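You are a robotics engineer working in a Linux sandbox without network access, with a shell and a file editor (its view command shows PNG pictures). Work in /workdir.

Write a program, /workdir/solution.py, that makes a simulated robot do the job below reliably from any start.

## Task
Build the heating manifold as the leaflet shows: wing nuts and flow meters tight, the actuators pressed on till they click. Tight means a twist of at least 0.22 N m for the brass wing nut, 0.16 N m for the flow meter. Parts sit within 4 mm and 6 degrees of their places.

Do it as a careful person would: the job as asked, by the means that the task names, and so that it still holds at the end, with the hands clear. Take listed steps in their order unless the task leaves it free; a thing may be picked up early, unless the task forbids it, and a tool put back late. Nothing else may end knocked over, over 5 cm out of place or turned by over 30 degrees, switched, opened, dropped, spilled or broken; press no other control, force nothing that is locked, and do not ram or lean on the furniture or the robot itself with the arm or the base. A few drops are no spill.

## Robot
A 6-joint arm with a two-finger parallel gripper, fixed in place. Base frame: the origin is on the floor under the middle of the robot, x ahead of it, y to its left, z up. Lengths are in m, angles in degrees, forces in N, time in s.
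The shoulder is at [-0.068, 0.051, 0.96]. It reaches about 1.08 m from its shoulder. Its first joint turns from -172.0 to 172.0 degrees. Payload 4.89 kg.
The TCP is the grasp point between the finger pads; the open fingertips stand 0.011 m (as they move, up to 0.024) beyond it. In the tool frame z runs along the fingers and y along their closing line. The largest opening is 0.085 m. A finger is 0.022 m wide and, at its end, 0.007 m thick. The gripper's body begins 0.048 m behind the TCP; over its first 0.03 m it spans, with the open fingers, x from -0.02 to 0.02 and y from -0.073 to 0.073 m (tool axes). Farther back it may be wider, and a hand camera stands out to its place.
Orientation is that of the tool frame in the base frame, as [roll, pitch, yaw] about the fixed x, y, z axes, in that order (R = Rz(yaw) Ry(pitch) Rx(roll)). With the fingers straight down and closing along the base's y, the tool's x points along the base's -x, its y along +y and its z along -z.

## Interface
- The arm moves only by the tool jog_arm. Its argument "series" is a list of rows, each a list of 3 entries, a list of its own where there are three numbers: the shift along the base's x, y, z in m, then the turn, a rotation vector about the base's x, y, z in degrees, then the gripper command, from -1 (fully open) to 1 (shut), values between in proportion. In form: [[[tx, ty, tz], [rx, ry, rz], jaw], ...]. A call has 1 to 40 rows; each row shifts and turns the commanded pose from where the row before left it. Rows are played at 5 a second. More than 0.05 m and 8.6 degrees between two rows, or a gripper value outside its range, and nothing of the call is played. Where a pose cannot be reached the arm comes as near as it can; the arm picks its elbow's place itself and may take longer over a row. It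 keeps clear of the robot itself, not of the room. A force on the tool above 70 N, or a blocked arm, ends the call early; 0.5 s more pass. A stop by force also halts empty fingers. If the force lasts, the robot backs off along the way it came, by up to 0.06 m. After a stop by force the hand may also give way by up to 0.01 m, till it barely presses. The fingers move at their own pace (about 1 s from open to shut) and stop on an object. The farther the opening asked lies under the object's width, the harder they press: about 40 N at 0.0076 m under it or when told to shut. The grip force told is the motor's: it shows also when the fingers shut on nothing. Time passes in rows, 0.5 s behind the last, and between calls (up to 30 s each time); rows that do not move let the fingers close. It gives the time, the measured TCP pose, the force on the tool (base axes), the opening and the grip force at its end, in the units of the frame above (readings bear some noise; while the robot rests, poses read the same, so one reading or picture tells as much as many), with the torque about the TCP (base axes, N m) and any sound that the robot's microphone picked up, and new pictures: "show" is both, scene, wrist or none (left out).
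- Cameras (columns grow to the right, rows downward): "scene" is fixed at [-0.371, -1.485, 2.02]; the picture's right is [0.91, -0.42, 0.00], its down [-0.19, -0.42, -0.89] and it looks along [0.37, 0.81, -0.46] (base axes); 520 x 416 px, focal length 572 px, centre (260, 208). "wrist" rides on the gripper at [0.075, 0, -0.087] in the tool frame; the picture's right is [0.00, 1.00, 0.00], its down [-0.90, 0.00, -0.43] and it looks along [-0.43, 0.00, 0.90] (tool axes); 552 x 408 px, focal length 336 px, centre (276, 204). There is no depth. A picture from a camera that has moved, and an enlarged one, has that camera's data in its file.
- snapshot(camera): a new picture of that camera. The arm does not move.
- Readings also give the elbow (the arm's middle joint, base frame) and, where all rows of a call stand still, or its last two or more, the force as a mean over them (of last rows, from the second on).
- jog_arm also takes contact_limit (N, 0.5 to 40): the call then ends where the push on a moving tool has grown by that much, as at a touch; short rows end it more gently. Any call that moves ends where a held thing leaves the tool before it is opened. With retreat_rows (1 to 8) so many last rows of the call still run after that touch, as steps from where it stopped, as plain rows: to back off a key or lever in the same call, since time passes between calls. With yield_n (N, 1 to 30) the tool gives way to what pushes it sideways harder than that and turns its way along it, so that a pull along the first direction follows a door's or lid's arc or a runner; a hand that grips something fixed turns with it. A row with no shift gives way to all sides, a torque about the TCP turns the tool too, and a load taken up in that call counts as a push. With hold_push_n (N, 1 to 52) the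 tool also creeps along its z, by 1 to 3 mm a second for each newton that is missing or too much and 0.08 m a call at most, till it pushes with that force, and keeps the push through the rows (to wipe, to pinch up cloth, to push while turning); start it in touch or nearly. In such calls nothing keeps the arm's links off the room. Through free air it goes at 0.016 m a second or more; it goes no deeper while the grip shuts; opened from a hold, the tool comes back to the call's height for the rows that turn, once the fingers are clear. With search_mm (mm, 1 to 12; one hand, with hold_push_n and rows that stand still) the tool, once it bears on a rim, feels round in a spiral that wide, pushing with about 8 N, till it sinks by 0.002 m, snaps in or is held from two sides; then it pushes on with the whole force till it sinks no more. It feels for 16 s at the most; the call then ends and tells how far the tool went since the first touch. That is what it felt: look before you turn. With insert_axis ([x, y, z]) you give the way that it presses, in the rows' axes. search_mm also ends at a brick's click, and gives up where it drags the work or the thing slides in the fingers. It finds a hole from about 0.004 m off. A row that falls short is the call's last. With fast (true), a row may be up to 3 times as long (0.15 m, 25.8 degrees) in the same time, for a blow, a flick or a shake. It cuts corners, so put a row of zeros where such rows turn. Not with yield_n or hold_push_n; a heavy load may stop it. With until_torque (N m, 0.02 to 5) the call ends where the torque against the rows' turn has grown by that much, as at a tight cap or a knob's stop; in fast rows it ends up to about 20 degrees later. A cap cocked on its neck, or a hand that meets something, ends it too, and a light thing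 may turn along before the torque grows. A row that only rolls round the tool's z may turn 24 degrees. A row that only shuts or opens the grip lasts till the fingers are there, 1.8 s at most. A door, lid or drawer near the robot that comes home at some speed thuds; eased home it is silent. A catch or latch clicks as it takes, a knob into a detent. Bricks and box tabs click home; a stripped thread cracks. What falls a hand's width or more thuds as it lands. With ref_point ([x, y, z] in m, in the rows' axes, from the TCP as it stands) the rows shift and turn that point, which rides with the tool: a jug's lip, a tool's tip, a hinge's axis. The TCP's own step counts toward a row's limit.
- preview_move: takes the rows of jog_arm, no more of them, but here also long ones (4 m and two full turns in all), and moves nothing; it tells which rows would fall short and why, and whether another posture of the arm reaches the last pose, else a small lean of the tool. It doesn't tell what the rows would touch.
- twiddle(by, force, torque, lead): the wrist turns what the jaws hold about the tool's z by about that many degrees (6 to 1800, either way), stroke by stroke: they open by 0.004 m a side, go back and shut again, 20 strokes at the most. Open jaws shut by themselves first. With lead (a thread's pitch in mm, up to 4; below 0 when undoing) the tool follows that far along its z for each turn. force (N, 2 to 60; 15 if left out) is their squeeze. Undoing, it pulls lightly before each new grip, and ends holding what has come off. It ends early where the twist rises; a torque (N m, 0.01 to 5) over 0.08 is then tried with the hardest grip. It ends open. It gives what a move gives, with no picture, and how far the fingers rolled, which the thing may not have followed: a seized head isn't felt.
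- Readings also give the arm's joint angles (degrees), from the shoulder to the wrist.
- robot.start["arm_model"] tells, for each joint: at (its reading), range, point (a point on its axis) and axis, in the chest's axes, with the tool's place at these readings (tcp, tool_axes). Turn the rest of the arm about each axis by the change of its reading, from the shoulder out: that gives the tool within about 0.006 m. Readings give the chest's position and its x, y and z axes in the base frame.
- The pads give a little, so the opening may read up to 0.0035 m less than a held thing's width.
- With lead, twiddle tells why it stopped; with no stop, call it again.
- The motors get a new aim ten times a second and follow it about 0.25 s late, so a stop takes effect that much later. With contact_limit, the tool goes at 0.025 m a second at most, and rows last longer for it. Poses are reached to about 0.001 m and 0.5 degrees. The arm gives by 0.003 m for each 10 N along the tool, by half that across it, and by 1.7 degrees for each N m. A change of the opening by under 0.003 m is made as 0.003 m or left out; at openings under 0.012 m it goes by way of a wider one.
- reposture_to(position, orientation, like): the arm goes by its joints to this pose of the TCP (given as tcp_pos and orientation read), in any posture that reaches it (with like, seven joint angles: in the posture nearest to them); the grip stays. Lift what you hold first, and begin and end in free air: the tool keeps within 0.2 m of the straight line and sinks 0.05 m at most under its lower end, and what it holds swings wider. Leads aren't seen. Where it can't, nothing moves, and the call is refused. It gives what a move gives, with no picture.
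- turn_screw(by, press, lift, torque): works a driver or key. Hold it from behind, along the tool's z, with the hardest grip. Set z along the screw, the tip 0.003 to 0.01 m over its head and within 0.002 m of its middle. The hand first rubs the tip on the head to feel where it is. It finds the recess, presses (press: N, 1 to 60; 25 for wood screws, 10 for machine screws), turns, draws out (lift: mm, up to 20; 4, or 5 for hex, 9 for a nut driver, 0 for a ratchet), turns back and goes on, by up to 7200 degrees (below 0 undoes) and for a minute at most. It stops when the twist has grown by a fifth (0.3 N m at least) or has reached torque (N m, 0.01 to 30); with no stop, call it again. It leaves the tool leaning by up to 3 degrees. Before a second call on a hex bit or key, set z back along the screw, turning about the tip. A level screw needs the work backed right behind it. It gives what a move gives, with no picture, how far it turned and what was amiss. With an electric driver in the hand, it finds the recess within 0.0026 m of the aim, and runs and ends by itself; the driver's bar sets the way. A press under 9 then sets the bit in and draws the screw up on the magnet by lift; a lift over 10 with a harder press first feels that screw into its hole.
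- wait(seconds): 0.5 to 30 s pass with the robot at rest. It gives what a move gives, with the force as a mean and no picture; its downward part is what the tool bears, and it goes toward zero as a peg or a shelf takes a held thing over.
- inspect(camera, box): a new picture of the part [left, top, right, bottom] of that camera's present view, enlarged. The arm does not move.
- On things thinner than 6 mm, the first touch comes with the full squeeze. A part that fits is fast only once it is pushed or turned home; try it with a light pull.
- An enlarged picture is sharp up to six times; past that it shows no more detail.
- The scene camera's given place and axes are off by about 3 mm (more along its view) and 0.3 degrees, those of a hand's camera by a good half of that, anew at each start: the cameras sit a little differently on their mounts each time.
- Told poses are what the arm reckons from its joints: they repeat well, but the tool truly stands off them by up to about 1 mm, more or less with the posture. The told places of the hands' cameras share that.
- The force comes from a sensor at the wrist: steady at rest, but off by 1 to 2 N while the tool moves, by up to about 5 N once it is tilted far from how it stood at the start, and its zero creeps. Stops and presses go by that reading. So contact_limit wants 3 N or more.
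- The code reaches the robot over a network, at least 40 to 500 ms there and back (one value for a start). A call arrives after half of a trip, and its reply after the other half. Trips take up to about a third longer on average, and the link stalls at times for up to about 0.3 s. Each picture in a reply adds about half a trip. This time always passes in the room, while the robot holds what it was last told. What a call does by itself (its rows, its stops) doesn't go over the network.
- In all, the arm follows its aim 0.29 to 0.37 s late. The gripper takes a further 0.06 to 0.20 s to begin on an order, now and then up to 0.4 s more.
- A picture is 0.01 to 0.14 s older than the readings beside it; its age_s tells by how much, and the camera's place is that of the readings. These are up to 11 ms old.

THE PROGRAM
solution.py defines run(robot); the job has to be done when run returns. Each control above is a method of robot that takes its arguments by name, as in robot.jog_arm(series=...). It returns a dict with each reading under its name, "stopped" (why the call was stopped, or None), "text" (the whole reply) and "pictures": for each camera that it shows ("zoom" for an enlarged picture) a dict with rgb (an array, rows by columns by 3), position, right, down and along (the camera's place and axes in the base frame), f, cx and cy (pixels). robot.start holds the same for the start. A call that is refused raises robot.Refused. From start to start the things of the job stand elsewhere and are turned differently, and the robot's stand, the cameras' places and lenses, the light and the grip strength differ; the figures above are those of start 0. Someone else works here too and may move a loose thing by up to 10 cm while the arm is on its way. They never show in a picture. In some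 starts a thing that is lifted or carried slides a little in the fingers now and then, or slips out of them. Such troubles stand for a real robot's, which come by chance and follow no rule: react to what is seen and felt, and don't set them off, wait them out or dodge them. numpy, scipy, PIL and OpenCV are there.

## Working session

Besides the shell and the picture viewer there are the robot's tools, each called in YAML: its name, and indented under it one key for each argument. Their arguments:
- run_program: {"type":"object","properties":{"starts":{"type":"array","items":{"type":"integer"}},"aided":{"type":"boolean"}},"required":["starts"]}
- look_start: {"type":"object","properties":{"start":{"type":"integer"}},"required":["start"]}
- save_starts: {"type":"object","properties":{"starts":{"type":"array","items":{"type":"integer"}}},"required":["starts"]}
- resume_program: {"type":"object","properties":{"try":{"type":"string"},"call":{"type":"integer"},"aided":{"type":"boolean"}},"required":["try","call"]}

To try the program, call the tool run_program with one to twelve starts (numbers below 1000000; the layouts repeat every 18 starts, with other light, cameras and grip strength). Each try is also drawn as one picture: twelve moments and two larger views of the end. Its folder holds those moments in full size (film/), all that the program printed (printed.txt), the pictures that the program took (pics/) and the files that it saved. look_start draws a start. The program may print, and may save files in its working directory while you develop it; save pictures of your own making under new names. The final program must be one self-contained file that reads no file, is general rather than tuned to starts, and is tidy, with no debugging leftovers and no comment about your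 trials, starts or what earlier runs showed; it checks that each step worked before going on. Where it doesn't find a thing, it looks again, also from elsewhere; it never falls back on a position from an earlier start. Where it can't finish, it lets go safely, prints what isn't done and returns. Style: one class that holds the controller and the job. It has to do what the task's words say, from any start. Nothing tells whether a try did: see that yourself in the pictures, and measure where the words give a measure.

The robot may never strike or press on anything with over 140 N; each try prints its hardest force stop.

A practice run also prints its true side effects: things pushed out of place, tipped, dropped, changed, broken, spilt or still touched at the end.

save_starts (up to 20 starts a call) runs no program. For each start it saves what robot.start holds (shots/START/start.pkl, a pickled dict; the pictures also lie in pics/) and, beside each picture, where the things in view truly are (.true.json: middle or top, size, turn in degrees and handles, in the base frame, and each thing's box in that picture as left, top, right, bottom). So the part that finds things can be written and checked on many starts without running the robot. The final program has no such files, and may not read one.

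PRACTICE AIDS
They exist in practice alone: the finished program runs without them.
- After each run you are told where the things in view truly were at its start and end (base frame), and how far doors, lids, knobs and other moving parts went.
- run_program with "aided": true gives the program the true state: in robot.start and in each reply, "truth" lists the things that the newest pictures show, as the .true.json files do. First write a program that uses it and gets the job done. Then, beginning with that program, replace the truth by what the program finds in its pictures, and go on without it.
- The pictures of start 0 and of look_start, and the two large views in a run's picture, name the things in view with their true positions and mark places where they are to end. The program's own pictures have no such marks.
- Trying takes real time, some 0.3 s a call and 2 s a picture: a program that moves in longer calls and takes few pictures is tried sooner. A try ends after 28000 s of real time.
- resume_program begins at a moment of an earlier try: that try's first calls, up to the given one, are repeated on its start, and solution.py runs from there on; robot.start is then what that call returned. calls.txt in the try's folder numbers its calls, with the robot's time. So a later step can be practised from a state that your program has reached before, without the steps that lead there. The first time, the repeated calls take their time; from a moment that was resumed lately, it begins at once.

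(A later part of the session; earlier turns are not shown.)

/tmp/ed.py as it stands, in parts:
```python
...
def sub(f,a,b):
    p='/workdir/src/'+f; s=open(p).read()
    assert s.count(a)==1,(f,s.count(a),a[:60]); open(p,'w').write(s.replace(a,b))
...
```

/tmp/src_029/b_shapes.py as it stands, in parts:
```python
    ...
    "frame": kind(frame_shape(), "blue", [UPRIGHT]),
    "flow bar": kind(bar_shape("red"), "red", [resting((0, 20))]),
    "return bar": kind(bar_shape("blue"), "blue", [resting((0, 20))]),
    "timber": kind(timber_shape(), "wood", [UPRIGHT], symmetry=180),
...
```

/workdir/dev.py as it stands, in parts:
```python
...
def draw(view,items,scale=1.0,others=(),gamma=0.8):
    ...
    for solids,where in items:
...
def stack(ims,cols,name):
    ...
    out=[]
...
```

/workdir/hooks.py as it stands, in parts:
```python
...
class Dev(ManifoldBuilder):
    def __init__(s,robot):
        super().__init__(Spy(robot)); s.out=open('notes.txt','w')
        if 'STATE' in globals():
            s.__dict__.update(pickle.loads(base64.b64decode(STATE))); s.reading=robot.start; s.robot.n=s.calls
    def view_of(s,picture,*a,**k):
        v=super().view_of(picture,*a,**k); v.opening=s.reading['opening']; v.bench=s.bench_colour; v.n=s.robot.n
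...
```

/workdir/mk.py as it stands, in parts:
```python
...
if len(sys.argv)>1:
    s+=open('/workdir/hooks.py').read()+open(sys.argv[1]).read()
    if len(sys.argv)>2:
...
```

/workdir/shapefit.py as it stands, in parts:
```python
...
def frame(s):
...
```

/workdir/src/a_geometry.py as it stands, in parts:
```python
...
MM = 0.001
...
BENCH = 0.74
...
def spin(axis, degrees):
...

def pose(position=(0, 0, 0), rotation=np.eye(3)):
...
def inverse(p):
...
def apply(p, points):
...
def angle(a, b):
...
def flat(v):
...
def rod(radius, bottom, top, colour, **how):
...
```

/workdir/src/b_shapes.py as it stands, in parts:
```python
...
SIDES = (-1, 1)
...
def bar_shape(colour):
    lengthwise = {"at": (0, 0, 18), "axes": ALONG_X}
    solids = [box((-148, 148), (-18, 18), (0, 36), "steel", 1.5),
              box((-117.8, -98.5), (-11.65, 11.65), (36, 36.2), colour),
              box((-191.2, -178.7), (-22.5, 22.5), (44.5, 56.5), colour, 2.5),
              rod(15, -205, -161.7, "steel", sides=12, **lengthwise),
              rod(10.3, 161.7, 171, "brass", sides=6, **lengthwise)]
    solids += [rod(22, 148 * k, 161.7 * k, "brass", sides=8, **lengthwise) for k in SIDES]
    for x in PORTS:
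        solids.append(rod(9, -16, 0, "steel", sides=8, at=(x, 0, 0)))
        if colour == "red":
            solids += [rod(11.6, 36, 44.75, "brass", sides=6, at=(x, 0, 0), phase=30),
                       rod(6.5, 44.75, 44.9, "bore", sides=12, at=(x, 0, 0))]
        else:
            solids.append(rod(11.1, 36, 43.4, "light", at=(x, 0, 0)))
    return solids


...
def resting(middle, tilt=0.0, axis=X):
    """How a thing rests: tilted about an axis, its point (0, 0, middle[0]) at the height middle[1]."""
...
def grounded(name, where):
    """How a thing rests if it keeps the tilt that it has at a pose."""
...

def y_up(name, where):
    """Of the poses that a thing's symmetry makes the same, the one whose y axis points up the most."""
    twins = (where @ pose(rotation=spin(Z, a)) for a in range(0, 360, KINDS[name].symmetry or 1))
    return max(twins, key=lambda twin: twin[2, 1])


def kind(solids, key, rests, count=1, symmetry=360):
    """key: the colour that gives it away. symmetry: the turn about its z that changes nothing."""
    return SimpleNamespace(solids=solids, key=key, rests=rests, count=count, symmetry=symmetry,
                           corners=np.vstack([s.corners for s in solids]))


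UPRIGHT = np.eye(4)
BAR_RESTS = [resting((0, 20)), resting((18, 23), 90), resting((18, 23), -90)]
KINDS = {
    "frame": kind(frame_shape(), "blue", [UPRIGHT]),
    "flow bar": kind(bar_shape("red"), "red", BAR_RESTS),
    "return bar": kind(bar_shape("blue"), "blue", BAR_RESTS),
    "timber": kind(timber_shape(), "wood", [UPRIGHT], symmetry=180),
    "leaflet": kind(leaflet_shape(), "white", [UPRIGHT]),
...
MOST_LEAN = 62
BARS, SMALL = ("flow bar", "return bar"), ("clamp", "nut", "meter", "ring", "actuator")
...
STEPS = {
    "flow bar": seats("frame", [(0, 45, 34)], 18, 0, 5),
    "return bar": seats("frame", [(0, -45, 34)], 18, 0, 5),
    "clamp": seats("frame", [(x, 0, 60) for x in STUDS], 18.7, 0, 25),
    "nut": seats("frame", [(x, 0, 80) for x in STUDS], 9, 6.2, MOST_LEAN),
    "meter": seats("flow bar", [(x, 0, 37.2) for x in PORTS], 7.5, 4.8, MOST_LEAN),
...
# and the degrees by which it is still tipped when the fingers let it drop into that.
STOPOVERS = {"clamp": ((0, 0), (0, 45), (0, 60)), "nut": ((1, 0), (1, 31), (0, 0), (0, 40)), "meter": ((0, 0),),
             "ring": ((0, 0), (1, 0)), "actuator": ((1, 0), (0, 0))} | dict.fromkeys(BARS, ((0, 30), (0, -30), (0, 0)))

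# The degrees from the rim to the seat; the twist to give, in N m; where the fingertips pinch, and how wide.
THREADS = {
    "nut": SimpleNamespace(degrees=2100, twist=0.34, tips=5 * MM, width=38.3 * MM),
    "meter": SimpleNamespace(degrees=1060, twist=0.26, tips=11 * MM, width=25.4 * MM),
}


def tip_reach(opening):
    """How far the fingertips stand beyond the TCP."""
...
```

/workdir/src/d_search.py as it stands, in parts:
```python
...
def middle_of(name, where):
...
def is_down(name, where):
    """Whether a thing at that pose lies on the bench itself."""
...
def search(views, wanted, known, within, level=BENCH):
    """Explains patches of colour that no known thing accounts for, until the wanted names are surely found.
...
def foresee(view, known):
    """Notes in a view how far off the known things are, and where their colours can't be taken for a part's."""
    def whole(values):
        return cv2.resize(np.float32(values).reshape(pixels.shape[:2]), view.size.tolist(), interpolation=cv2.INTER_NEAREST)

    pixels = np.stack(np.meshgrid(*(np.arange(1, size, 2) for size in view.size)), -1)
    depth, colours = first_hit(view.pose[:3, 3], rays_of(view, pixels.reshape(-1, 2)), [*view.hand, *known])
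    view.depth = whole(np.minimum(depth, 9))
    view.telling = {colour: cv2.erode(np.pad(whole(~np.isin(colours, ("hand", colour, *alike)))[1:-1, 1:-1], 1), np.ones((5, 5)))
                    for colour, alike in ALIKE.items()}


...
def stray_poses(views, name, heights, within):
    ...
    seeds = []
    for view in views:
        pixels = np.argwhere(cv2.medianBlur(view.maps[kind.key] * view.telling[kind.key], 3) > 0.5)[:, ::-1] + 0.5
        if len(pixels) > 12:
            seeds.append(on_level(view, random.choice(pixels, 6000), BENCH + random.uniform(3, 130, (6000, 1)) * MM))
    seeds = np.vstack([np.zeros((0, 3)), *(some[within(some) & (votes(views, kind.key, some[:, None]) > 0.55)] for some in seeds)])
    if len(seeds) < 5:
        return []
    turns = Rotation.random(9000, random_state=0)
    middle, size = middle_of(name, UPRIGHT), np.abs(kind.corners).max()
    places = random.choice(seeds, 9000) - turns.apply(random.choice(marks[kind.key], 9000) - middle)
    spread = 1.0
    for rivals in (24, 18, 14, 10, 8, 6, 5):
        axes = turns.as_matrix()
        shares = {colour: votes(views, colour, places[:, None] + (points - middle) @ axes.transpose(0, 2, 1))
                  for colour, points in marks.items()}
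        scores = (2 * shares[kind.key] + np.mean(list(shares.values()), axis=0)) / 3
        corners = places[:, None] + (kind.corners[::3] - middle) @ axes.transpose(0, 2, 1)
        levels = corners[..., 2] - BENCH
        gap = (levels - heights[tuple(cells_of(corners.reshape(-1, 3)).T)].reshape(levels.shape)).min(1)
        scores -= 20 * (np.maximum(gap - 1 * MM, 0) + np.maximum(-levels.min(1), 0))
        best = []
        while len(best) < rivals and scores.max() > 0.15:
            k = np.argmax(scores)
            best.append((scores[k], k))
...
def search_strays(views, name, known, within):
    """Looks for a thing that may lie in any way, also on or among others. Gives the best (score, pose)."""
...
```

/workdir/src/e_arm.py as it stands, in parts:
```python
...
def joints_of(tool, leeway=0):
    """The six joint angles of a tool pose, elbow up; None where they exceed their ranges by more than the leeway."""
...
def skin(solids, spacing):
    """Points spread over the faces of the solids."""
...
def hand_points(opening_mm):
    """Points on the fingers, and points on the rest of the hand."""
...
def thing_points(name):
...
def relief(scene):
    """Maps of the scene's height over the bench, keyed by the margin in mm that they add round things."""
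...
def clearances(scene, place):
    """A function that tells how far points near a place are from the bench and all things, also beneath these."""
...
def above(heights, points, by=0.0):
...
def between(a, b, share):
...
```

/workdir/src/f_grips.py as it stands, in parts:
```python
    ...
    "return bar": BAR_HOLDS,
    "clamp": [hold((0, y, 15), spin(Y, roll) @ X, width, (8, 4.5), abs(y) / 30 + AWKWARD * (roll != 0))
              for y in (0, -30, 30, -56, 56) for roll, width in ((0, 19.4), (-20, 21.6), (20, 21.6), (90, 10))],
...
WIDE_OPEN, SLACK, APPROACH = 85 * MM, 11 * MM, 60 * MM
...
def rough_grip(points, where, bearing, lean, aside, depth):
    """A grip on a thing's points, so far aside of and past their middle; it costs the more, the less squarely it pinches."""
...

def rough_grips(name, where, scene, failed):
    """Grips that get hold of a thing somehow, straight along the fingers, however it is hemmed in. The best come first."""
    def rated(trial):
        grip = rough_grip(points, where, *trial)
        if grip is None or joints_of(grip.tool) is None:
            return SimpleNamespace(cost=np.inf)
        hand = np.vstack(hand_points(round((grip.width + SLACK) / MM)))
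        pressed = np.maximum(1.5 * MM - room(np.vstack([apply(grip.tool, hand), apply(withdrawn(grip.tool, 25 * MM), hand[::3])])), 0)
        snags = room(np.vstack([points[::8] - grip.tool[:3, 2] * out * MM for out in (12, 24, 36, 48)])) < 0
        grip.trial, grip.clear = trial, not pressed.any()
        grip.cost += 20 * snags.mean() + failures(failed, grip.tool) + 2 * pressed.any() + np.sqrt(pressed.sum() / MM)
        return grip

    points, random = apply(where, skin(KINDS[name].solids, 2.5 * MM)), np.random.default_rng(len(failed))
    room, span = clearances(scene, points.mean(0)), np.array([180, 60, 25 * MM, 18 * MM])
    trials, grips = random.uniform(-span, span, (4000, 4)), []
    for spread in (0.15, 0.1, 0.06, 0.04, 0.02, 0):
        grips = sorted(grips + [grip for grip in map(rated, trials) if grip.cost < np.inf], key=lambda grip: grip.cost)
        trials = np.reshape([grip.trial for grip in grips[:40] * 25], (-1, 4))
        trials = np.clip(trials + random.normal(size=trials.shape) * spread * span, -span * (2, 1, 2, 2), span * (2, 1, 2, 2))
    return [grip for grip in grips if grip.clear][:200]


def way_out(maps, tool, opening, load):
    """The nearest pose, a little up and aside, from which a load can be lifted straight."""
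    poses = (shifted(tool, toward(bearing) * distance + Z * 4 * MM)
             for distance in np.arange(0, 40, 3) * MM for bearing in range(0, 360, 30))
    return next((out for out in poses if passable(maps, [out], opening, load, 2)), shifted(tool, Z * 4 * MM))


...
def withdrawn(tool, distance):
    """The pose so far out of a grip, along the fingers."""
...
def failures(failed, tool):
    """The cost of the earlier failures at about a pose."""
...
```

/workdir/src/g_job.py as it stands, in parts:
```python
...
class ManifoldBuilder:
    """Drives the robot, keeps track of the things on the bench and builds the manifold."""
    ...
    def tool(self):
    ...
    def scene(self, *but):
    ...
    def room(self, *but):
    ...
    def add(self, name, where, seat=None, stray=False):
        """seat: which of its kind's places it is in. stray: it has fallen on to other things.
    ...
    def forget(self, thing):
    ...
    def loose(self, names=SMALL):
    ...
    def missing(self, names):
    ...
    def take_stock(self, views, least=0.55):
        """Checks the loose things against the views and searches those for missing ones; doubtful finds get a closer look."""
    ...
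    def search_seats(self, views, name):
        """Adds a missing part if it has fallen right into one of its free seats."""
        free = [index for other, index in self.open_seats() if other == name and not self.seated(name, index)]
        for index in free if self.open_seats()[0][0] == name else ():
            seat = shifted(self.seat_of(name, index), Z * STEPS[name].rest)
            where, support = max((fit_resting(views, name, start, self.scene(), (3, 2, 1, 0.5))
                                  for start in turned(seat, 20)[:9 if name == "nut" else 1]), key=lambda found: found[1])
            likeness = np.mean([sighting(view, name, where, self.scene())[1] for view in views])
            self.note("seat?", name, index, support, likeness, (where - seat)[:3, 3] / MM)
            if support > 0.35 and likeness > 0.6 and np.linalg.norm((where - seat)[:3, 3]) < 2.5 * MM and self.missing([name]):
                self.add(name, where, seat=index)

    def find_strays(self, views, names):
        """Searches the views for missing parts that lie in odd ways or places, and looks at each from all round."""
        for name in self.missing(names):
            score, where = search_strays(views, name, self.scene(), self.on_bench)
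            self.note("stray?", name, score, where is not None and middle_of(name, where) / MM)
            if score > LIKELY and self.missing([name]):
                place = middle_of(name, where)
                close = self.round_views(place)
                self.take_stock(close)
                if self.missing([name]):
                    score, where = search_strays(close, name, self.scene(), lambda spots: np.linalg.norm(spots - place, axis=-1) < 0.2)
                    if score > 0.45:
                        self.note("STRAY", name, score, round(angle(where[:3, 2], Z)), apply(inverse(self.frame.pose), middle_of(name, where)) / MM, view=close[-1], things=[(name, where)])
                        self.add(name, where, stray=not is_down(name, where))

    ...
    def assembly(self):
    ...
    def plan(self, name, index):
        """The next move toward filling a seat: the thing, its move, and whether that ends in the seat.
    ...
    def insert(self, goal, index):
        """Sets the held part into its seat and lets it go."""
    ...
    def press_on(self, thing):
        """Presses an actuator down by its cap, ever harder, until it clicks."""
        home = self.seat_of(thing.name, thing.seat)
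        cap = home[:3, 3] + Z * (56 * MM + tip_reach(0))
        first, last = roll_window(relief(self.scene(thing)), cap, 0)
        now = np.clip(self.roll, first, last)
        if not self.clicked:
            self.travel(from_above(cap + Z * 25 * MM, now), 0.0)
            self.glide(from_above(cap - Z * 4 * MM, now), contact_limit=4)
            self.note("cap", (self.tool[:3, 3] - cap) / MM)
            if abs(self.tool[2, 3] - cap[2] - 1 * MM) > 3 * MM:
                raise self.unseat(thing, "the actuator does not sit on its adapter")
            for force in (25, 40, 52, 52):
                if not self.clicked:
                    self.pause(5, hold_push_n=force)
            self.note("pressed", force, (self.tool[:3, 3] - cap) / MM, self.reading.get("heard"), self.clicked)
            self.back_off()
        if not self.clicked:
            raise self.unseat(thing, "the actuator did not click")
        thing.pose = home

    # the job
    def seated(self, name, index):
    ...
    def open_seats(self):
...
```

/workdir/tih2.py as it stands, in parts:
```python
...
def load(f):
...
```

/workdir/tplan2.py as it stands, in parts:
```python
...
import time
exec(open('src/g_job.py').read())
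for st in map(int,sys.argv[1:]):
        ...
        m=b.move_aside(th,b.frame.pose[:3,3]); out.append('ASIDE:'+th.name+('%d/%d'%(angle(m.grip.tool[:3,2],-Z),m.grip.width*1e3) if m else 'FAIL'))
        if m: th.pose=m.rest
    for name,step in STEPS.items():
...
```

```bash
cd /workdir && cat > /tmp/e3.py <<'E'
import sys; sys.path.insert(0,'/tmp')
from ed import *
G='g_job.py'
sub(G,'''        free = [index for other, index in self.open_seats() if other == name and not self.seated(name, index)]
        for index in free if self.open_seats()[0][0] == name else ():
''','''        free = [index for index in range(len(STEPS[name].places)) if not self.seated(name, index)]
        for index in free if any(part.name == STEPS[name].base for part in self.assembly()) else ():
''')
sub(G,"        thing.pose = home\n","        thing.pose, self.clicked = home, False\n")
E
python3 /tmp/e3.py
cat > st.py <<'E'
from dev import *
exec(open('src/g_job.py').read())
def builder(run,n):
    b=ManifoldBuilder(SimpleNamespace(start={})); b.__dict__.update(pickle.load(open(f'runs/{run}/state{n:03d}.pkl','rb'))); b.note=lambda *a,**k:None
    for t in b.things:
        if not hasattr(t,'stray'): t.stray=t.name in SMALL and t.seat is None and not is_down(t.name,t.pose)
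    return b
def show(b,t,m,final):
    g=m.grip; F=inverse(b.frame.pose); T=F@g.tool; E=m.goal@inverse(g.inside)
    return '%s %s w%.0f cost%.1f/%.1f lean%.0f->%.0f tip%s y%s goal tilt %.0f'%(t.name,'final' if final else 'ROUGH' if g.rough else 'drop' if m.drops else 'stop',g.width*1e3,g.cost,m.cost,angle(g.tool[:3,2],-Z),angle(E[:3,2],-Z),(apply(T,Z*tip_reach(g.width))*1e3).round(),T[:3,1].round(2),angle(m.goal[:3,2],Z))
E
sed -i 's/if m: th.pose=m.rest/if m: th.pose=m.goal/' tplan2.py
python3 - <<'E'
s=open('/workdir/hooks.py').read()
s=s.replace("s.reading=robot.start; s.robot.n=s.calls","s.reading=robot.start; s.robot.n=s.calls\n            for t in s.things: t.__dict__.setdefault('stray',t.name in SMALL and t.seat is None and not is_down(t.name,t.pose))")
open('/workdir/hooks.py','w').write(s)
E
ls runs/029_start12/state6*.pkl runs/029_start2/state5[0-4]*.pkl runs/029_start8/state[345]??.pkl runs/029_start1/state[12]??.pkl runs/029_start11/state[12]??.pkl| sed 's/runs.029_//' | tr '\n' ' '
cat > /tmp/t1.py <<'E'
import sys,time; sys.path.insert(0,'/workdir')
from st import *
for run,n,name in [a.split(':') for a in sys.argv[1:]]:
    b=builder(run,int(n)); t0=time.time(); b.held=None
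    print(run,n,[((apply(inverse(b.frame.pose),middle_of(name,t.pose))*1e3).round(),round(angle(t.pose[:3,2],Z))) for t in b.loose([name])])
    idx=next(i for i in range(4) if not b.seated(name,i))
    try: print('   ',show(b,*b.plan(name,idx)),'%.0fs'%(time.time()-t0))
    except Trouble as e: print('   ',e,'%.0fs'%(time.time()-t0))
E
export OMP_NUM_THREADS=1 OPENBLAS_NUM_THREADS=1; timeout 500 python3 /tmp/t1.py 029_start12:663:ring 029_start2:544:meter
```

```text
start1/state113.pkl start1/state139.pkl start1/state244.pkl start11/state144.pkl start11/state285.pkl start12/state606.pkl start12/state613.pkl start12/state620.pkl start12/state627.pkl start12/state634.pkl start12/state641.pkl start12/state648.pkl start12/state655.pkl start12/state662.pkl start12/state663.pkl start12/state670.pkl start12/state677.pkl start12/state684.pkl start12/state691.pkl start12/state698.pkl start2/state501.pkl start2/state508.pkl start2/state515.pkl start2/state522.pkl start2/state529.pkl start2/state536.pkl start2/state543.pkl start2/state544.pkl start2/state547.pkl start8/state552.pkl 029_start12 663 [(array([-135.,  120.,    7.]), 0), (array([27., 13., 13.]), 9)]
    ring final w29 cost0.0/0.3 lean0->0 tip[-135.  120.    1.] y[-1.    0.02  0.  ] goal tilt 0 1s
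029_start2 544 [(array([-488.,  -73.,   11.]), 98), (array([-291., -147.,   11.]), 98), (array([-92., -15.,  19.]), 96)]
    no meter can be taken 5s
```

```bash
cd /workdir && cat > /tmp/e4.py <<'E'
import sys; sys.path.insert(0,'/tmp')
from ed import *
G='g_job.py'
sub(G,"self.add(name, where, stray=not is_down(name, where))","""in_the_open = above(relief(self.scene())[2], apply(grounded(name, where), thing_points(name)) + flat(where[:3, 3]) + Z * (BENCH + 2 * MM))
                        self.add(name, where, stray=not (in_the_open and is_down(name, where)))""")
E
cat > /tmp/t2.py <<'E'
import sys,time; sys.path.insert(0,'/workdir')
from st import *
src=open('/workdir/src/f_grips.py').read(); i=src.index('def rough_grips'); exec(src[i:src.index('def way_out')].replace('return [grip for grip in grips if grip.clear][:200]','return grips,room'))
run,n,name=sys.argv[1].split(':'); b=builder(run,int(n)); t=b.loose([name])[-1]; F=inverse(b.frame.pose); t0=time.time()
print((F@t.pose).round(3)); G,room=rough_grips(name,t.pose,b.scene(t),[]); print(len(G),sum(g.clear for g in G),time.time()-t0)
for g in G[:3]+[g for g in G if g.clear][:3]:
    T=F@g.tool; H=np.vstack(hand_points(round((g.width+SLACK)/MM))); d=room(apply(g.tool,H)); k=d.argmin()
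    print('%.1f'%g.cost,g.clear,'w%.0f'%(g.width*1e3),(g.trial*(1,1,1e3,1e3)).round(),'y',T[:3,1].round(2),'tip',(apply(T,Z*tip_reach(g.width))*1e3).round(),'worst %.1f'%(d[k]*1e3),(H[k]*1e3).round(),(apply(T,H[k])*1e3).round())
E
export OMP_NUM_THREADS=1 OPENBLAS_NUM_THREADS=1; timeout 500 python3 /tmp/t2.py 029_start12:663:ring & timeout 500 python3 /tmp/t2.py 029_start2:544:meter > /tmp/o2; wait; cat /tmp/o2
```

```text
[[-0.818 -0.569  0.078  0.026]
 [ 0.556 -0.819 -0.144  0.014]
 [ 0.145 -0.074  0.987  0.005]
 [ 0.     0.     0.     1.   ]]
6888 638 5.178084850311279
0.3 True w30 [138. -18.  -0.   2.] y [-1.   -0.03  0.  ] tip [27. 14. 10.] worst 1.7 [11. 20. 22.] [7. 3. 8.]
0.3 True w29 [136. -18.  -0.   2.] y [-1. -0.  0.] tip [27. 14. 10.] worst 1.6 [ 11. -20.  23.] [47.  4.  8.]
0.3 True w29 [136. -18.  -1.   2.] y [-1.  0.  0.] tip [27. 15. 11.] worst 1.7 [11. 20. 23.] [7. 4. 8.]
0.3 True w30 [138. -18.  -0.   2.] y [-1.   -0.03  0.  ] tip [27. 14. 10.] worst 1.7 [11. 20. 22.] [7. 3. 8.]
0.3 True w29 [136. -18.  -0.   2.] y [-1. -0.  0.] tip [27. 14. 10.] worst 1.6 [ 11. -20.  23.] [47.  4.  8.]
0.3 True w29 [136. -18.  -1.   2.] y [-1.  0.  0.] tip [27. 15. 11.] worst 1.7 [11. 20. 23.] [7. 4. 8.]
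[[ 0.234 -0.178 -0.956 -0.061]
 [ 0.494 -0.825  0.274 -0.023]
 [-0.838 -0.536 -0.106  0.022]
 [ 0.     0.     0.     1.   ]]
5954 0 5.688427209854126
5.8 False w18 [128.   6.  -1. -11.] y [-0.99  0.11 -0.  ] tip [-77. -14.  29.] worst 0.8 [-47.  -3. -78.] [-67.  43. 126.]
5.9 False w18 [128.   6.  -2. -11.] y [-0.99  0.12  0.  ] tip [-77. -14.  30.] worst 0.8 [ -2.  54. -40.] [-129.    2.   93.]
6.0 False w18 [129.   6.  -1. -11.] y [-1.   0.1 -0. ] tip [-77. -14.  29.] worst -0.1 [-47.  -3. -78.] [-68.  43. 126.]
```

```bash
cd /workdir && cat >> /tmp/e4.py <<'E'
F='f_grips.py'
between(F,'def rough_grip(','def way_out','''def rough_grip(points, where, bearing, lean, sway, aside, depth):
    """A grip on a thing's points, so far aside of and past their middle; it costs the more, the less squarely it pinches."""
    centre = points.mean(0)
    axes = Rotation.from_euler("ZXY", (bearing, 180 + sway, lean), degrees=True).as_matrix()
    local = (points - centre) @ axes
    inward = np.minimum(11 * MM - np.abs(local[:, 0] - aside), depth - local[:, 2])
    pinched = local[inward > 2.5 * MM]
    width = np.ptp(local[inward > -2 * MM, 1]) if len(pinched) > 11 else 0
    if not 8 * MM < width < WIDE_OPEN - SLACK:
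        return None
    a, b = (pinched[k * pinched[:, 1] > (k * pinched[:, 1]).max() - 1 * MM].mean(0) for k in SIDES)
    tool = pose(centre + axes @ (aside, (a + b)[1] / 2, depth - tip_reach(width)), axes)
    flaws = (lean / 45, sway / 20, angle(b - a + 1e-9, Y) / 20, (width - np.ptp(pinched[:, 1])) / (3 * MM),
             np.hypot(aside, depth - 6 * MM) / (15 * MM), ((a + b)[0] / 2 - aside) / (8 * MM),
             max(0, 7 - (depth - (a + b)[2] / 2) / MM) / 4)
    return SimpleNamespace(tool=tool, inside=inverse(tool) @ where, width=width, skims=False, rough=True, cost=np.sum(np.square(flaws)))


def rough_grips(name, where, scene, failed):
    """Grips that get hold of a thing somehow, straight along the fingers, however it is hemmed in. The best come first."""
    def rated(trial):
        grip = rough_grip(points, where, *trial)
        if grip is None or joints_of(grip.tool) is None:
            return None
        hand = np.vstack(hand_points(round((grip.width + SLACK) / MM)))
        swept = np.vstack([apply(grip.tool, hand), apply(withdrawn(grip.tool, 25 * MM), hand[::3])])
        pressed = np.maximum(1.5 * MM - room(swept), 0).sum()
        snags = room(np.vstack([points[::8] - grip.tool[:3, 2] * out * MM for out in (12, 24, 36, 48)])) < 0
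        grip.trial, grip.clear = trial, pressed == 0
        grip.cost += 20 * snags.mean() + failures(failed, grip.tool) + 4 * (pressed > 0) + np.sqrt(pressed / MM)
        return grip

    points, random = apply(where, skin(KINDS[name].solids, 2.5 * MM)), np.random.default_rng(len(failed))
    room, span = clearances(scene, points.mean(0)), np.array([180, 60, 30, 25 * MM, 18 * MM])
    trials, best = random.uniform(-span, span, (5000, 5)), {}
    for spread in 0.25 * 0.75 ** np.arange(10):
        for grip in filter(None, map(rated, trials)):
            niche = (grip.trial[0] % 360 // 30, grip.trial[1] // 25, grip.trial[2] // 15)
            best[niche] = min(best.get(niche, grip), grip, key=lambda option: option.cost)
        grips = sorted(best.values(), key=lambda grip: grip.cost)
        trials = np.reshape([grip.trial for grip in grips[:25] * 40], (-1, 5))
        trials += random.normal(size=trials.shape) * spread * span * (0.4, 1, 1, 1, 1)
    return [grip for grip in grips if grip.clear and angle(grip.tool[:3, 2], -Z) < MOST_LEAN]


''')
E
python3 /tmp/e4.py; sed -i 's/return \[grip for grip in grips if grip.clear\]\[:200\]/return [grip for grip in grips if grip.clear and angle(grip.tool[:3, 2], -Z) < MOST_LEAN]/; s/(1,1,1e3,1e3)/(1,1,1,1e3,1e3)/' /tmp/t2.py
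export OMP_NUM_THREADS=1 OPENBLAS_NUM_THREADS=1; timeout 500 python3 /tmp/t2.py 029_start12:663:ring | tail -7 & timeout 500 python3 /tmp/t2.py 029_start2:544:meter | tail -7 > /tmp/o2; wait; cat /tmp/o2
```

```text
276 8 6.467394828796387
0.2 True w30 [-131.  -18.   -0.   -1.    2.] y [-1.   -0.04  0.01] tip [27. 15. 11.] worst 1.7 [ 11. -28.  22.] [55.  5.  8.]
0.3 True w29 [-135.  -18.    0.   -1.    2.] y [-1.    0.02 -0.  ] tip [27. 15. 11.] worst 2.1 [11. 27. 23.] [-0.  5.  9.]
0.5 True w29 [48. 20.  3.  3.  1.] y [ 1.    0.03 -0.05] tip [27. 17. 13.] worst 1.5 [ 74.   2. -79.] [ 33.  50. 134.]
0.2 True w30 [-131.  -18.   -0.   -1.    2.] y [-1.   -0.04  0.01] tip [27. 15. 11.] worst 1.7 [ 11. -28.  22.] [55.  5.  8.]
0.3 True w29 [-135.  -18.    0.   -1.    2.] y [-1.    0.02 -0.  ] tip [27. 15. 11.] worst 2.1 [11. 27. 23.] [-0.  5.  9.]
0.5 True w29 [48. 20.  3.  3.  1.] y [ 1.    0.03 -0.05] tip [27. 17. 13.] worst 1.5 [ 74.   2. -79.] [ 33.  50. 134.]
283 7 7.585783243179321
3.7 True w29 [-139.   15.  -23.    1.  -10.] y [-0.92  0.05  0.38] tip [-74. -15.  22.] worst 2.2 [ 19. -32. -17.] [-28. -25.  51.]
3.8 True w29 [ 45. -11.  22.  -2. -10.] y [ 0.93 -0.   -0.38] tip [-74. -15.  23.] worst 1.8 [-19.  32. -17.] [-28. -26.  52.]
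5.4 True w29 [ 47.  -3.  30.   3. -10.] y [ 0.86  0.04 -0.5 ] tip [-76. -11.  22.] worst 1.6 [-19. -23. -18.] [-73. -27.  70.]
3.7 True w29 [-139.   15.  -23.    1.  -10.] y [-0.92  0.05  0.38] tip [-74. -15.  22.] worst 2.2 [ 19. -32. -17.] [-28. -25.  51.]
3.8 True w29 [ 45. -11.  22.  -2. -10.] y [ 0.93 -0.   -0.38] tip [-74. -15.  23.] worst 1.8 [-19.  32. -17.] [-28. -26.  52.]
5.4 True w29 [ 47.  -3.  30.   3. -10.] y [ 0.86  0.04 -0.5 ] tip [-76. -11.  22.] worst 1.6 [-19. -23. -18.] [-73. -27.  70.]
```

```bash
cd /workdir && cat > /tmp/t3.py <<'E'
import sys,time; sys.path.insert(0,'/workdir')
from st import *
rng=np.random.default_rng(1)
def first_state(run,name):
    for f in sorted(glob.glob(f'runs/{run}/state*.pkl'),key=lambda f:int(f.split('state')[-1][:-4])):
        b=builder(run,int(f.split('state')[-1][:-4]))
        if b.open_seats() and b.open_seats()[0][0]==name and b.loose([name]): return b
for run in sys.argv[2:]:
  for name,rot in [('clamp',spin(Y,90)),('clamp',spin(Y,180)),('nut',spin(X,180)),('nut',spin(X,119)),('actuator',spin(X,180)),('flow bar',spin(X,90)),('return bar',spin(X,-90)),('return bar',spin(X,90))]:
    if not re.search(sys.argv[1],name) if (re:=__import__('re')) else 0: continue
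    b=first_state(run,name)
    if b is None: continue
    b.held=None
    for t in b.loose([name])[1:]: b.forget(t)
    t=b.loose([name])[0]; c=flat(t.pose[:3,3])+Z*BENCH
    if 'bar' in name: t.pose=pose(c+Z*.02,t.pose[:3,:3])@resting((18,18),90*np.sign(rot[2,1]))
    else: t.pose=y_up(name,pose(c,spin(Z,rng.uniform(0,360)))@grounded(name,pose(rotation=rot)))
    t0=time.time()
    try: print(run[4:],round(angle(t.pose[:3,2],Z)),show(b,*b.plan(name,b.open_seats()[0][1])),'%.0fs'%(time.time()-t0),flush=True)
    except Trouble as e: print(run[4:],round(angle(t.pose[:3,2],Z)),e,'%.0fs'%(time.time()-t0),flush=True)
E
export OMP_NUM_THREADS=1 OPENBLAS_NUM_THREADS=1; timeout 550 python3 /tmp/t3.py . 029_start15 029_start13 > /tmp/o1 2>&1 & timeout 550 python3 /tmp/t3.py . 029_start12 029_start2 > /tmp/o2 2>&1; wait; cat /tmp/o1 /tmp/o2 | sed 's/tip\[.*goal/goal/'
```

```text
start15 90 clamp ROUGH w10 cost0.0/1.0 lean1->44 goal tilt 120 16s
start15 180 clamp ROUGH w20 cost0.1/1.1 lean1->44 goal tilt 135 12s
start15 180 nut ROUGH w20 cost3.6/4.3 lean30->31 goal tilt 135 9s
start15 119 nut drop w38 cost4.8/5.7 lean45->43 goal tilt 31 2s
start15 180 actuator stop w43 cost0.4/2.2 lean30->60 goal tilt 90 4s
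start15 90 flow bar drop w36 cost9.0/11.7 lean7->60 goal tilt 30 0s
start15 90 return bar drop w36 cost9.0/11.7 lean8->60 goal tilt 30 0s
start15 90 return bar drop w36 cost9.0/11.7 lean8->60 goal tilt 30 0s
start13 90 no flow bar can be taken 0s
start13 90 return bar drop w36 cost9.0/11.7 lean8->60 goal tilt 30 0s
start13 90 return bar drop w36 cost9.0/11.7 lean8->60 goal tilt 30 0s
start12 90 clamp drop w10 cost11.3/13.1 lean45->60 goal tilt 45 4s
start12 180 clamp ROUGH w20 cost0.0/1.0 lean1->44 goal tilt 135 14s
start12 180 nut drop w38 cost3.2/3.2 lean45->5 goal tilt 130 3s
start12 119 nut final w38 cost4.6/8.9 lean60->59 goal tilt 0 0s
start12 90 flow bar drop w36 cost9.0/11.7 lean8->60 goal tilt 30 0s
start12 90 return bar drop w36 cost9.0/11.7 lean8->60 goal tilt 30 0s
start12 90 return bar drop w36 cost9.0/11.7 lean8->60 goal tilt 30 0s
start2 90 clamp drop w10 cost11.3/15.0 lean45->60 goal tilt 45 4s
start2 180 nut stop w38 cost0.4/0.4 lean0->0 goal tilt 90 6s
start2 180 nut drop w38 cost3.2/3.2 lean45->5 goal tilt 130 3s
start2 119 nut stop w38 cost1.5/1.9 lean0->29 goal tilt 90 2s
start2 90 flow bar drop w36 cost9.0/11.7 lean8->60 goal tilt 30 0s
start2 90 return bar drop w36 cost9.0/11.7 lean8->60 goal tilt 30 0s
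start2 90 return bar drop w36 cost9.0/11.7 lean8->60 goal tilt 30 0s
```

```bash
cd /workdir && cat > /tmp/e5.py <<'E'
import sys; sys.path.insert(0,'/tmp')
from ed import *
B='b_shapes.py'
between(B,'def y_up','def kind(','''def as_resting(name, where):
    """Of the poses that a thing's symmetry makes the same, the one that is most like its ways of resting."""
    twins = (where @ pose(rotation=spin(Z, a)) for a in range(0, 360, KINDS[name].symmetry or 1))
    return max(twins, key=lambda twin: sum(twin[2, :3] @ rest[2, :3] for rest in KINDS[name].rests))


''')
sub('d_search.py','y_up(name, where)','as_resting(name, where)')
between(B,'STOPOVERS = {"clamp"','# The degrees from the rim','''STOPOVERS = {
    "flow bar": ((0, 30), (0, -30), (0, 36), (0, -36), (0, 0)),
    "return bar": ((0, 30), (0, -30), (0, 36), (0, -36), (0, 0)),
    "clamp": ((0, 0), (0, 45), (0, 60), (1, 0), (2, 0)),
    "nut": ((1, 0), (1, 31), (0, 0), (0, 40)),
    "meter": ((0, 0),),
    "ring": ((0, 0), (1, 0)),
    "actuator": ((1, 0), (0, 0)),
}

''')
sub('f_grips.py','width, (8, 4.5), abs(y)','width, (8, 4.5, 2), abs(y)')
E
python3 /tmp/e5.py; sed -i 's/y_up/as_resting/' /tmp/t3.py; export OMP_NUM_THREADS=1 OPENBLAS_NUM_THREADS=1; timeout 550 python3 /tmp/t3.py 'clamp|flow' 029_start15 029_start13 029_start1 029_start8 > /tmp/o1 2>&1 & timeout 550 python3 /tmp/t3.py 'clamp|flow' 029_start12 029_start2 029_start11 029_start17 > /tmp/o2 2>&1; wait; cat /tmp/o1 /tmp/o2 | sed 's/tip\[.*goal/goal/'
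```

```text
start15 90 clamp stop w10 cost9.5/9.6 lean8->7 goal tilt 90 13s
start15 180 clamp stop w19 cost0.8/0.8 lean0->0 goal tilt 180 21s
start15 90 flow bar drop w36 cost9.0/11.7 lean7->60 goal tilt 30 0s
start13 90 flow bar drop w36 cost9.4/11.5 lean23->57 goal tilt 36 0s
start1 90 clamp drop w10 cost12.5/14.6 lean45->60 goal tilt 45 5s
start1 180 clamp stop w19 cost0.8/0.8 lean0->0 goal tilt 180 20s
start1 90 flow bar drop w36 cost9.0/11.7 lean7->60 goal tilt 30 0s
start8 90 clamp drop w10 cost10.9/12.7 lean45->60 goal tilt 45 5s
start8 180 clamp drop w19 cost3.8/8.3 lean60->60 goal tilt 60 8s
start8 90 flow bar drop w36 cost9.0/11.7 lean8->60 goal tilt 30 0s
start12 90 clamp drop w10 cost10.9/12.7 lean45->60 goal tilt 45 6s
start12 180 clamp drop w19 cost3.8/8.3 lean60->60 goal tilt 60 8s
start12 90 flow bar drop w36 cost9.0/11.7 lean8->60 goal tilt 30 0s
start2 90 clamp drop w10 cost11.2/12.9 lean45->60 goal tilt 45 5s
start2 180 clamp stop w19 cost0.8/0.8 lean0->0 goal tilt 180 23s
start2 90 flow bar drop w36 cost9.0/11.7 lean8->60 goal tilt 30 0s
start11 90 clamp drop w10 cost10.9/12.7 lean45->60 goal tilt 45 5s
start11 180 clamp drop w19 cost3.8/8.3 lean60->60 goal tilt 60 8s
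start11 90 flow bar drop w36 cost9.0/11.7 lean8->60 goal tilt 30 0s
start17 90 clamp drop w10 cost10.9/12.7 lean45->60 goal tilt 45 5s
start17 180 clamp stop w19 cost0.8/0.8 lean0->0 goal tilt 180 20s
start17 90 flow bar drop w36 cost9.0/11.7 lean8->60 goal tilt 30 0s
```

```bash
cd /workdir && cat > /tmp/t4.py <<'E'
import sys,time; sys.path.insert(0,'/workdir')
from st import *
from tih2 import load
NAMES={'manifold frame':'frame','flow bar':'flow bar','return bar':'return bar','bar clamp':'clamp','lock ring':'ring','brass wing nut':'nut','flow meter':'meter','valve actuator':'actuator'}
def from_views(run,ns):
    V=[load(f'runs/{run}/v{int(n):03d}.pkl') for n in ns]
    n=min((int(f.split('state')[-1][:-4]) for f in glob.glob(f'runs/{run}/state*.pkl')),key=lambda k:abs(k-int(ns[0])))
    b=builder(run,n); b.things=[]; b.held=None
    for name,p,s in V[-1].scene: b.add(name,p,s)
    b.frame=b.things[0]; b.note=lambda *a,**k:print('  ',*[x.round(2) if isinstance(x,np.ndarray) else round(x,2) if isinstance(x,float) else x for x in a]) if a[0]!='stock' else 0
    return b,V
if __name__=='__main__':
    mode,run,name=sys.argv[1:4]; b,V=from_views(run,sys.argv[4:]); t0=time.time()
    print(run,name,'missing',b.missing([name]),{(tuple(q['centre']),q.get('tilt'),q.get('yaw')) for v in V for q in v.truth or () if NAMES.get(q['name'])==name})
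    if mode=='seat':
        b.search_seats(V,name)
    if mode=='stock':
        b.take_stock(V); print([(middle_of(name,t.pose),round(angle(t.pose[:3,2],Z))) for t in b.loose([name])])
    if mode=='stray':
        s,w=search_strays(V,name,b.scene(),b.on_bench); print(round(s,2),w is not None and (middle_of(name,w),round(angle(w[:3,2],Z))))
        if w is not None: b.add(name,w)
    print('%.0fs'%(time.time()-t0))
    if b.loose([name]): stack([draw(v,[(KINDS[name].solids,b.loose([name])[-1].pose)],.9,b.scene(b.loose([name])[-1])) for v in V],3,'stray')
E
export OMP_NUM_THREADS=1 OPENBLAS_NUM_THREADS=1; (timeout 200 python3 /tmp/t4.py stock 029_start13 'return bar' 56 58;  timeout 200 python3 /tmp/t4.py stray 029_start13 'return bar' 60 62 64 66) > /tmp/o1 2>&1 & (timeout 200 python3 /tmp/t4.py seat 029_start15 actuator 623 625 627 629; timeout 200 python3 /tmp/t4.py seat 029_start8 actuator 3108 3110 3112;  timeout 200 python3 /tmp/t4.py seat 029_start12 ring 590 592 594 596; timeout 200 python3 /tmp/t4.py seat 029_start2 meter 473 475 477 479; timeout 200 python3 /tmp/t4.py seat 029_start12 nut 181 183 185;  timeout 200 python3 /tmp/t4.py seat 029_start17 clamp 69 83 85 87) > /tmp/o2 2>&1; wait; cat /tmp/o1 /tmp/o2 | cut -c1-200
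```

```text
029_start13 return bar missing ['return bar'] {((0.407, 0.464, 0.764), 65, -39.0)}
   found return bar 0.42 [407.72 464.09]
[(array([0.4077, 0.4641, 0.763 ]), 90)]
0s
029_start13 return bar missing ['return bar'] {((0.407, 0.464, 0.764), 65, -39.0)}
0.44 (array([0.3721, 0.7336, 0.8196]), 76)
1s
029_start15 actuator missing ['actuator'] {((0.42, 0.599, 0.838), 0, -68.0), ((0.384, 0.634, 0.838), 0, 120.0), ((0.455, 0.563, 0.839), 0, -59.0)}
   seat? actuator 2 0.57 0.6103891 [-0.82  0.08  0.  ]
   seat? actuator 3 0.05 0.40694 [ 1.4  -0.81  0.  ]
0s
029_start8 actuator missing [] {((0.893, 0.433, 0.761), 90, 73.0), ((0.735, 0.203, 0.762), 90, 137.0), ((0.508, 0.58, 0.842), 17, 29.0)}
   seat? actuator 1 0.08 0.52344054 [-1.78 -1.97  0.  ]
   seat? actuator 2 0.06 0.35383114 [-2.05 -1.62  0.  ]
   seat? actuator 3 0.05 0.3156127 [-1.2  -1.97  0.  ]
0s
029_start12 ring missing ['ring'] set()
   seat? ring 2 0.02 0.04924794 [-0.24 -0.82  0.  ]
   seat? ring 3 0.02 0.05361028 [-5.34 -4.51  0.  ]
0s
029_start2 meter missing ['meter'] {((0.255, 0.715, 0.752), 98, -177.0), ((0.49, 0.666, 0.759), 98, -27.0), ((0.166, 0.911, 0.752), 98, 104.0)}
   seat? meter 1 0.03 0.23280255 [ 1.05 -1.18  0.  ]
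   seat? meter 2 0.05 0.21468776 [1.61 0.54 0.  ]
   seat? meter 3 0.07 0.5367337 [-0.13  1.77  0.  ]
0s
029_start12 nut missing ['nut'] {((0.535, 0.525, 0.83), 0, -79.0), ((0.683, 0.332, 0.758), 0, -154.0)}
   seat? nut 1 0.09 0.16025016 [ 4.1  -4.36  0.  ]
0s
029_start17 clamp missing ['clamp'] {((0.595, 0.259, 0.75), 0, -45.0), ((0.315, 0.63, 0.809), 0, -64.0)}
   seat? clamp 0 0.21 0.8326634 [ 2.65 -4.04  0.  ]
   seat? clamp 1 0.15 0.6409911 [ 0.02 -1.84  0.  ]
0s
```

```bash
cd /workdir && cat > /tmp/e6.py <<'E'
import sys; sys.path.insert(0,'/tmp')
from ed import *
B,D,G='b_shapes.py','d_search.py','g_job.py'
sub(B,"BAR_RESTS = [resting((0, 20)), resting((18, 23), 90), resting((18, 23), -90)]\n","")
sub(B,'"red", BAR_RESTS)','"red", [resting((0, 20))])')
sub(B,'"blue", BAR_RESTS)','"blue", [resting((0, 20))])')
sub(B,'solids.append(rod(9, -16, 0, "steel", sides=8, at=(x, 0, 0)))','solids += [rod(radius, bottom, top, "brass", sides=8, at=(x, 0, 0)) for radius, bottom, top in ((9.5, -8, 0), (6.3, -16, -8))]')
sub(D,'("hand", colour, *alike)','("hand", "white", colour, *alike)')
sub(D,"    turns = Rotation.random(9000, random_state=0)\n","""    tilts = random.uniform((-130, -12, 0), (130, 12, 360), (9000, 3))
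    turns = Rotation.from_euler("xyz", tilts, degrees=True) if name in BARS else Rotation.random(9000, random_state=0)
""")
sub(D,"scores = (2 * shares[kind.key] + np.mean(list(shares.values()), axis=0)) / 3","scores = np.average([shares[kind.key], np.mean(list(shares.values()), axis=0)], axis=0, weights=(2 * (name in SMALL), 1))")
sub(G,"likeness > 0.6 and","likeness > 0.45 and")
E
python3 /tmp/e6.py; export OMP_NUM_THREADS=1 OPENBLAS_NUM_THREADS=1; timeout 200 python3 /tmp/t4.py stray 029_start13 'return bar' 56 58 ; timeout 200 python3 /tmp/t4.py stray 029_start13 'return bar' 60 62 64 66 
python3 - <<'E'
from tih2 import *
V=[load(f'runs/029_start17/v{n:03d}.pkl') for n in (69,83,85)]+[load(f'runs/029_start{s}/v{n:03d}.pkl') for s,n in ((11,75),(1,74),(12,181))]
g=lambda m:cv2.cvtColor((np.clip(m,0,1)*255).astype(np.uint8),cv2.COLOR_GRAY2BGR)[::-1,::-1]
r=lambda im:cv2.resize(im,None,fx=.45,fy=.45,interpolation=cv2.INTER_AREA)
stack([r(v.rgb[::-1,::-1,::-1]) for v in V]+[r(g(v.maps['black'])) for v in V]+[r(g(.5+.5*v.maps['dark'])) for v in V],6,'a')
E
```

```text
029_start13 return bar missing ['return bar'] {((0.407, 0.464, 0.764), 65, -39.0)}
0.6 (array([0.4078, 0.464 , 0.7645]), 64)
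1s
029_start13 return bar missing ['return bar'] {((0.407, 0.464, 0.764), 65, -39.0)}
0.25 (array([0.1219, 0.6036, 0.8232]), 124)
1s
```

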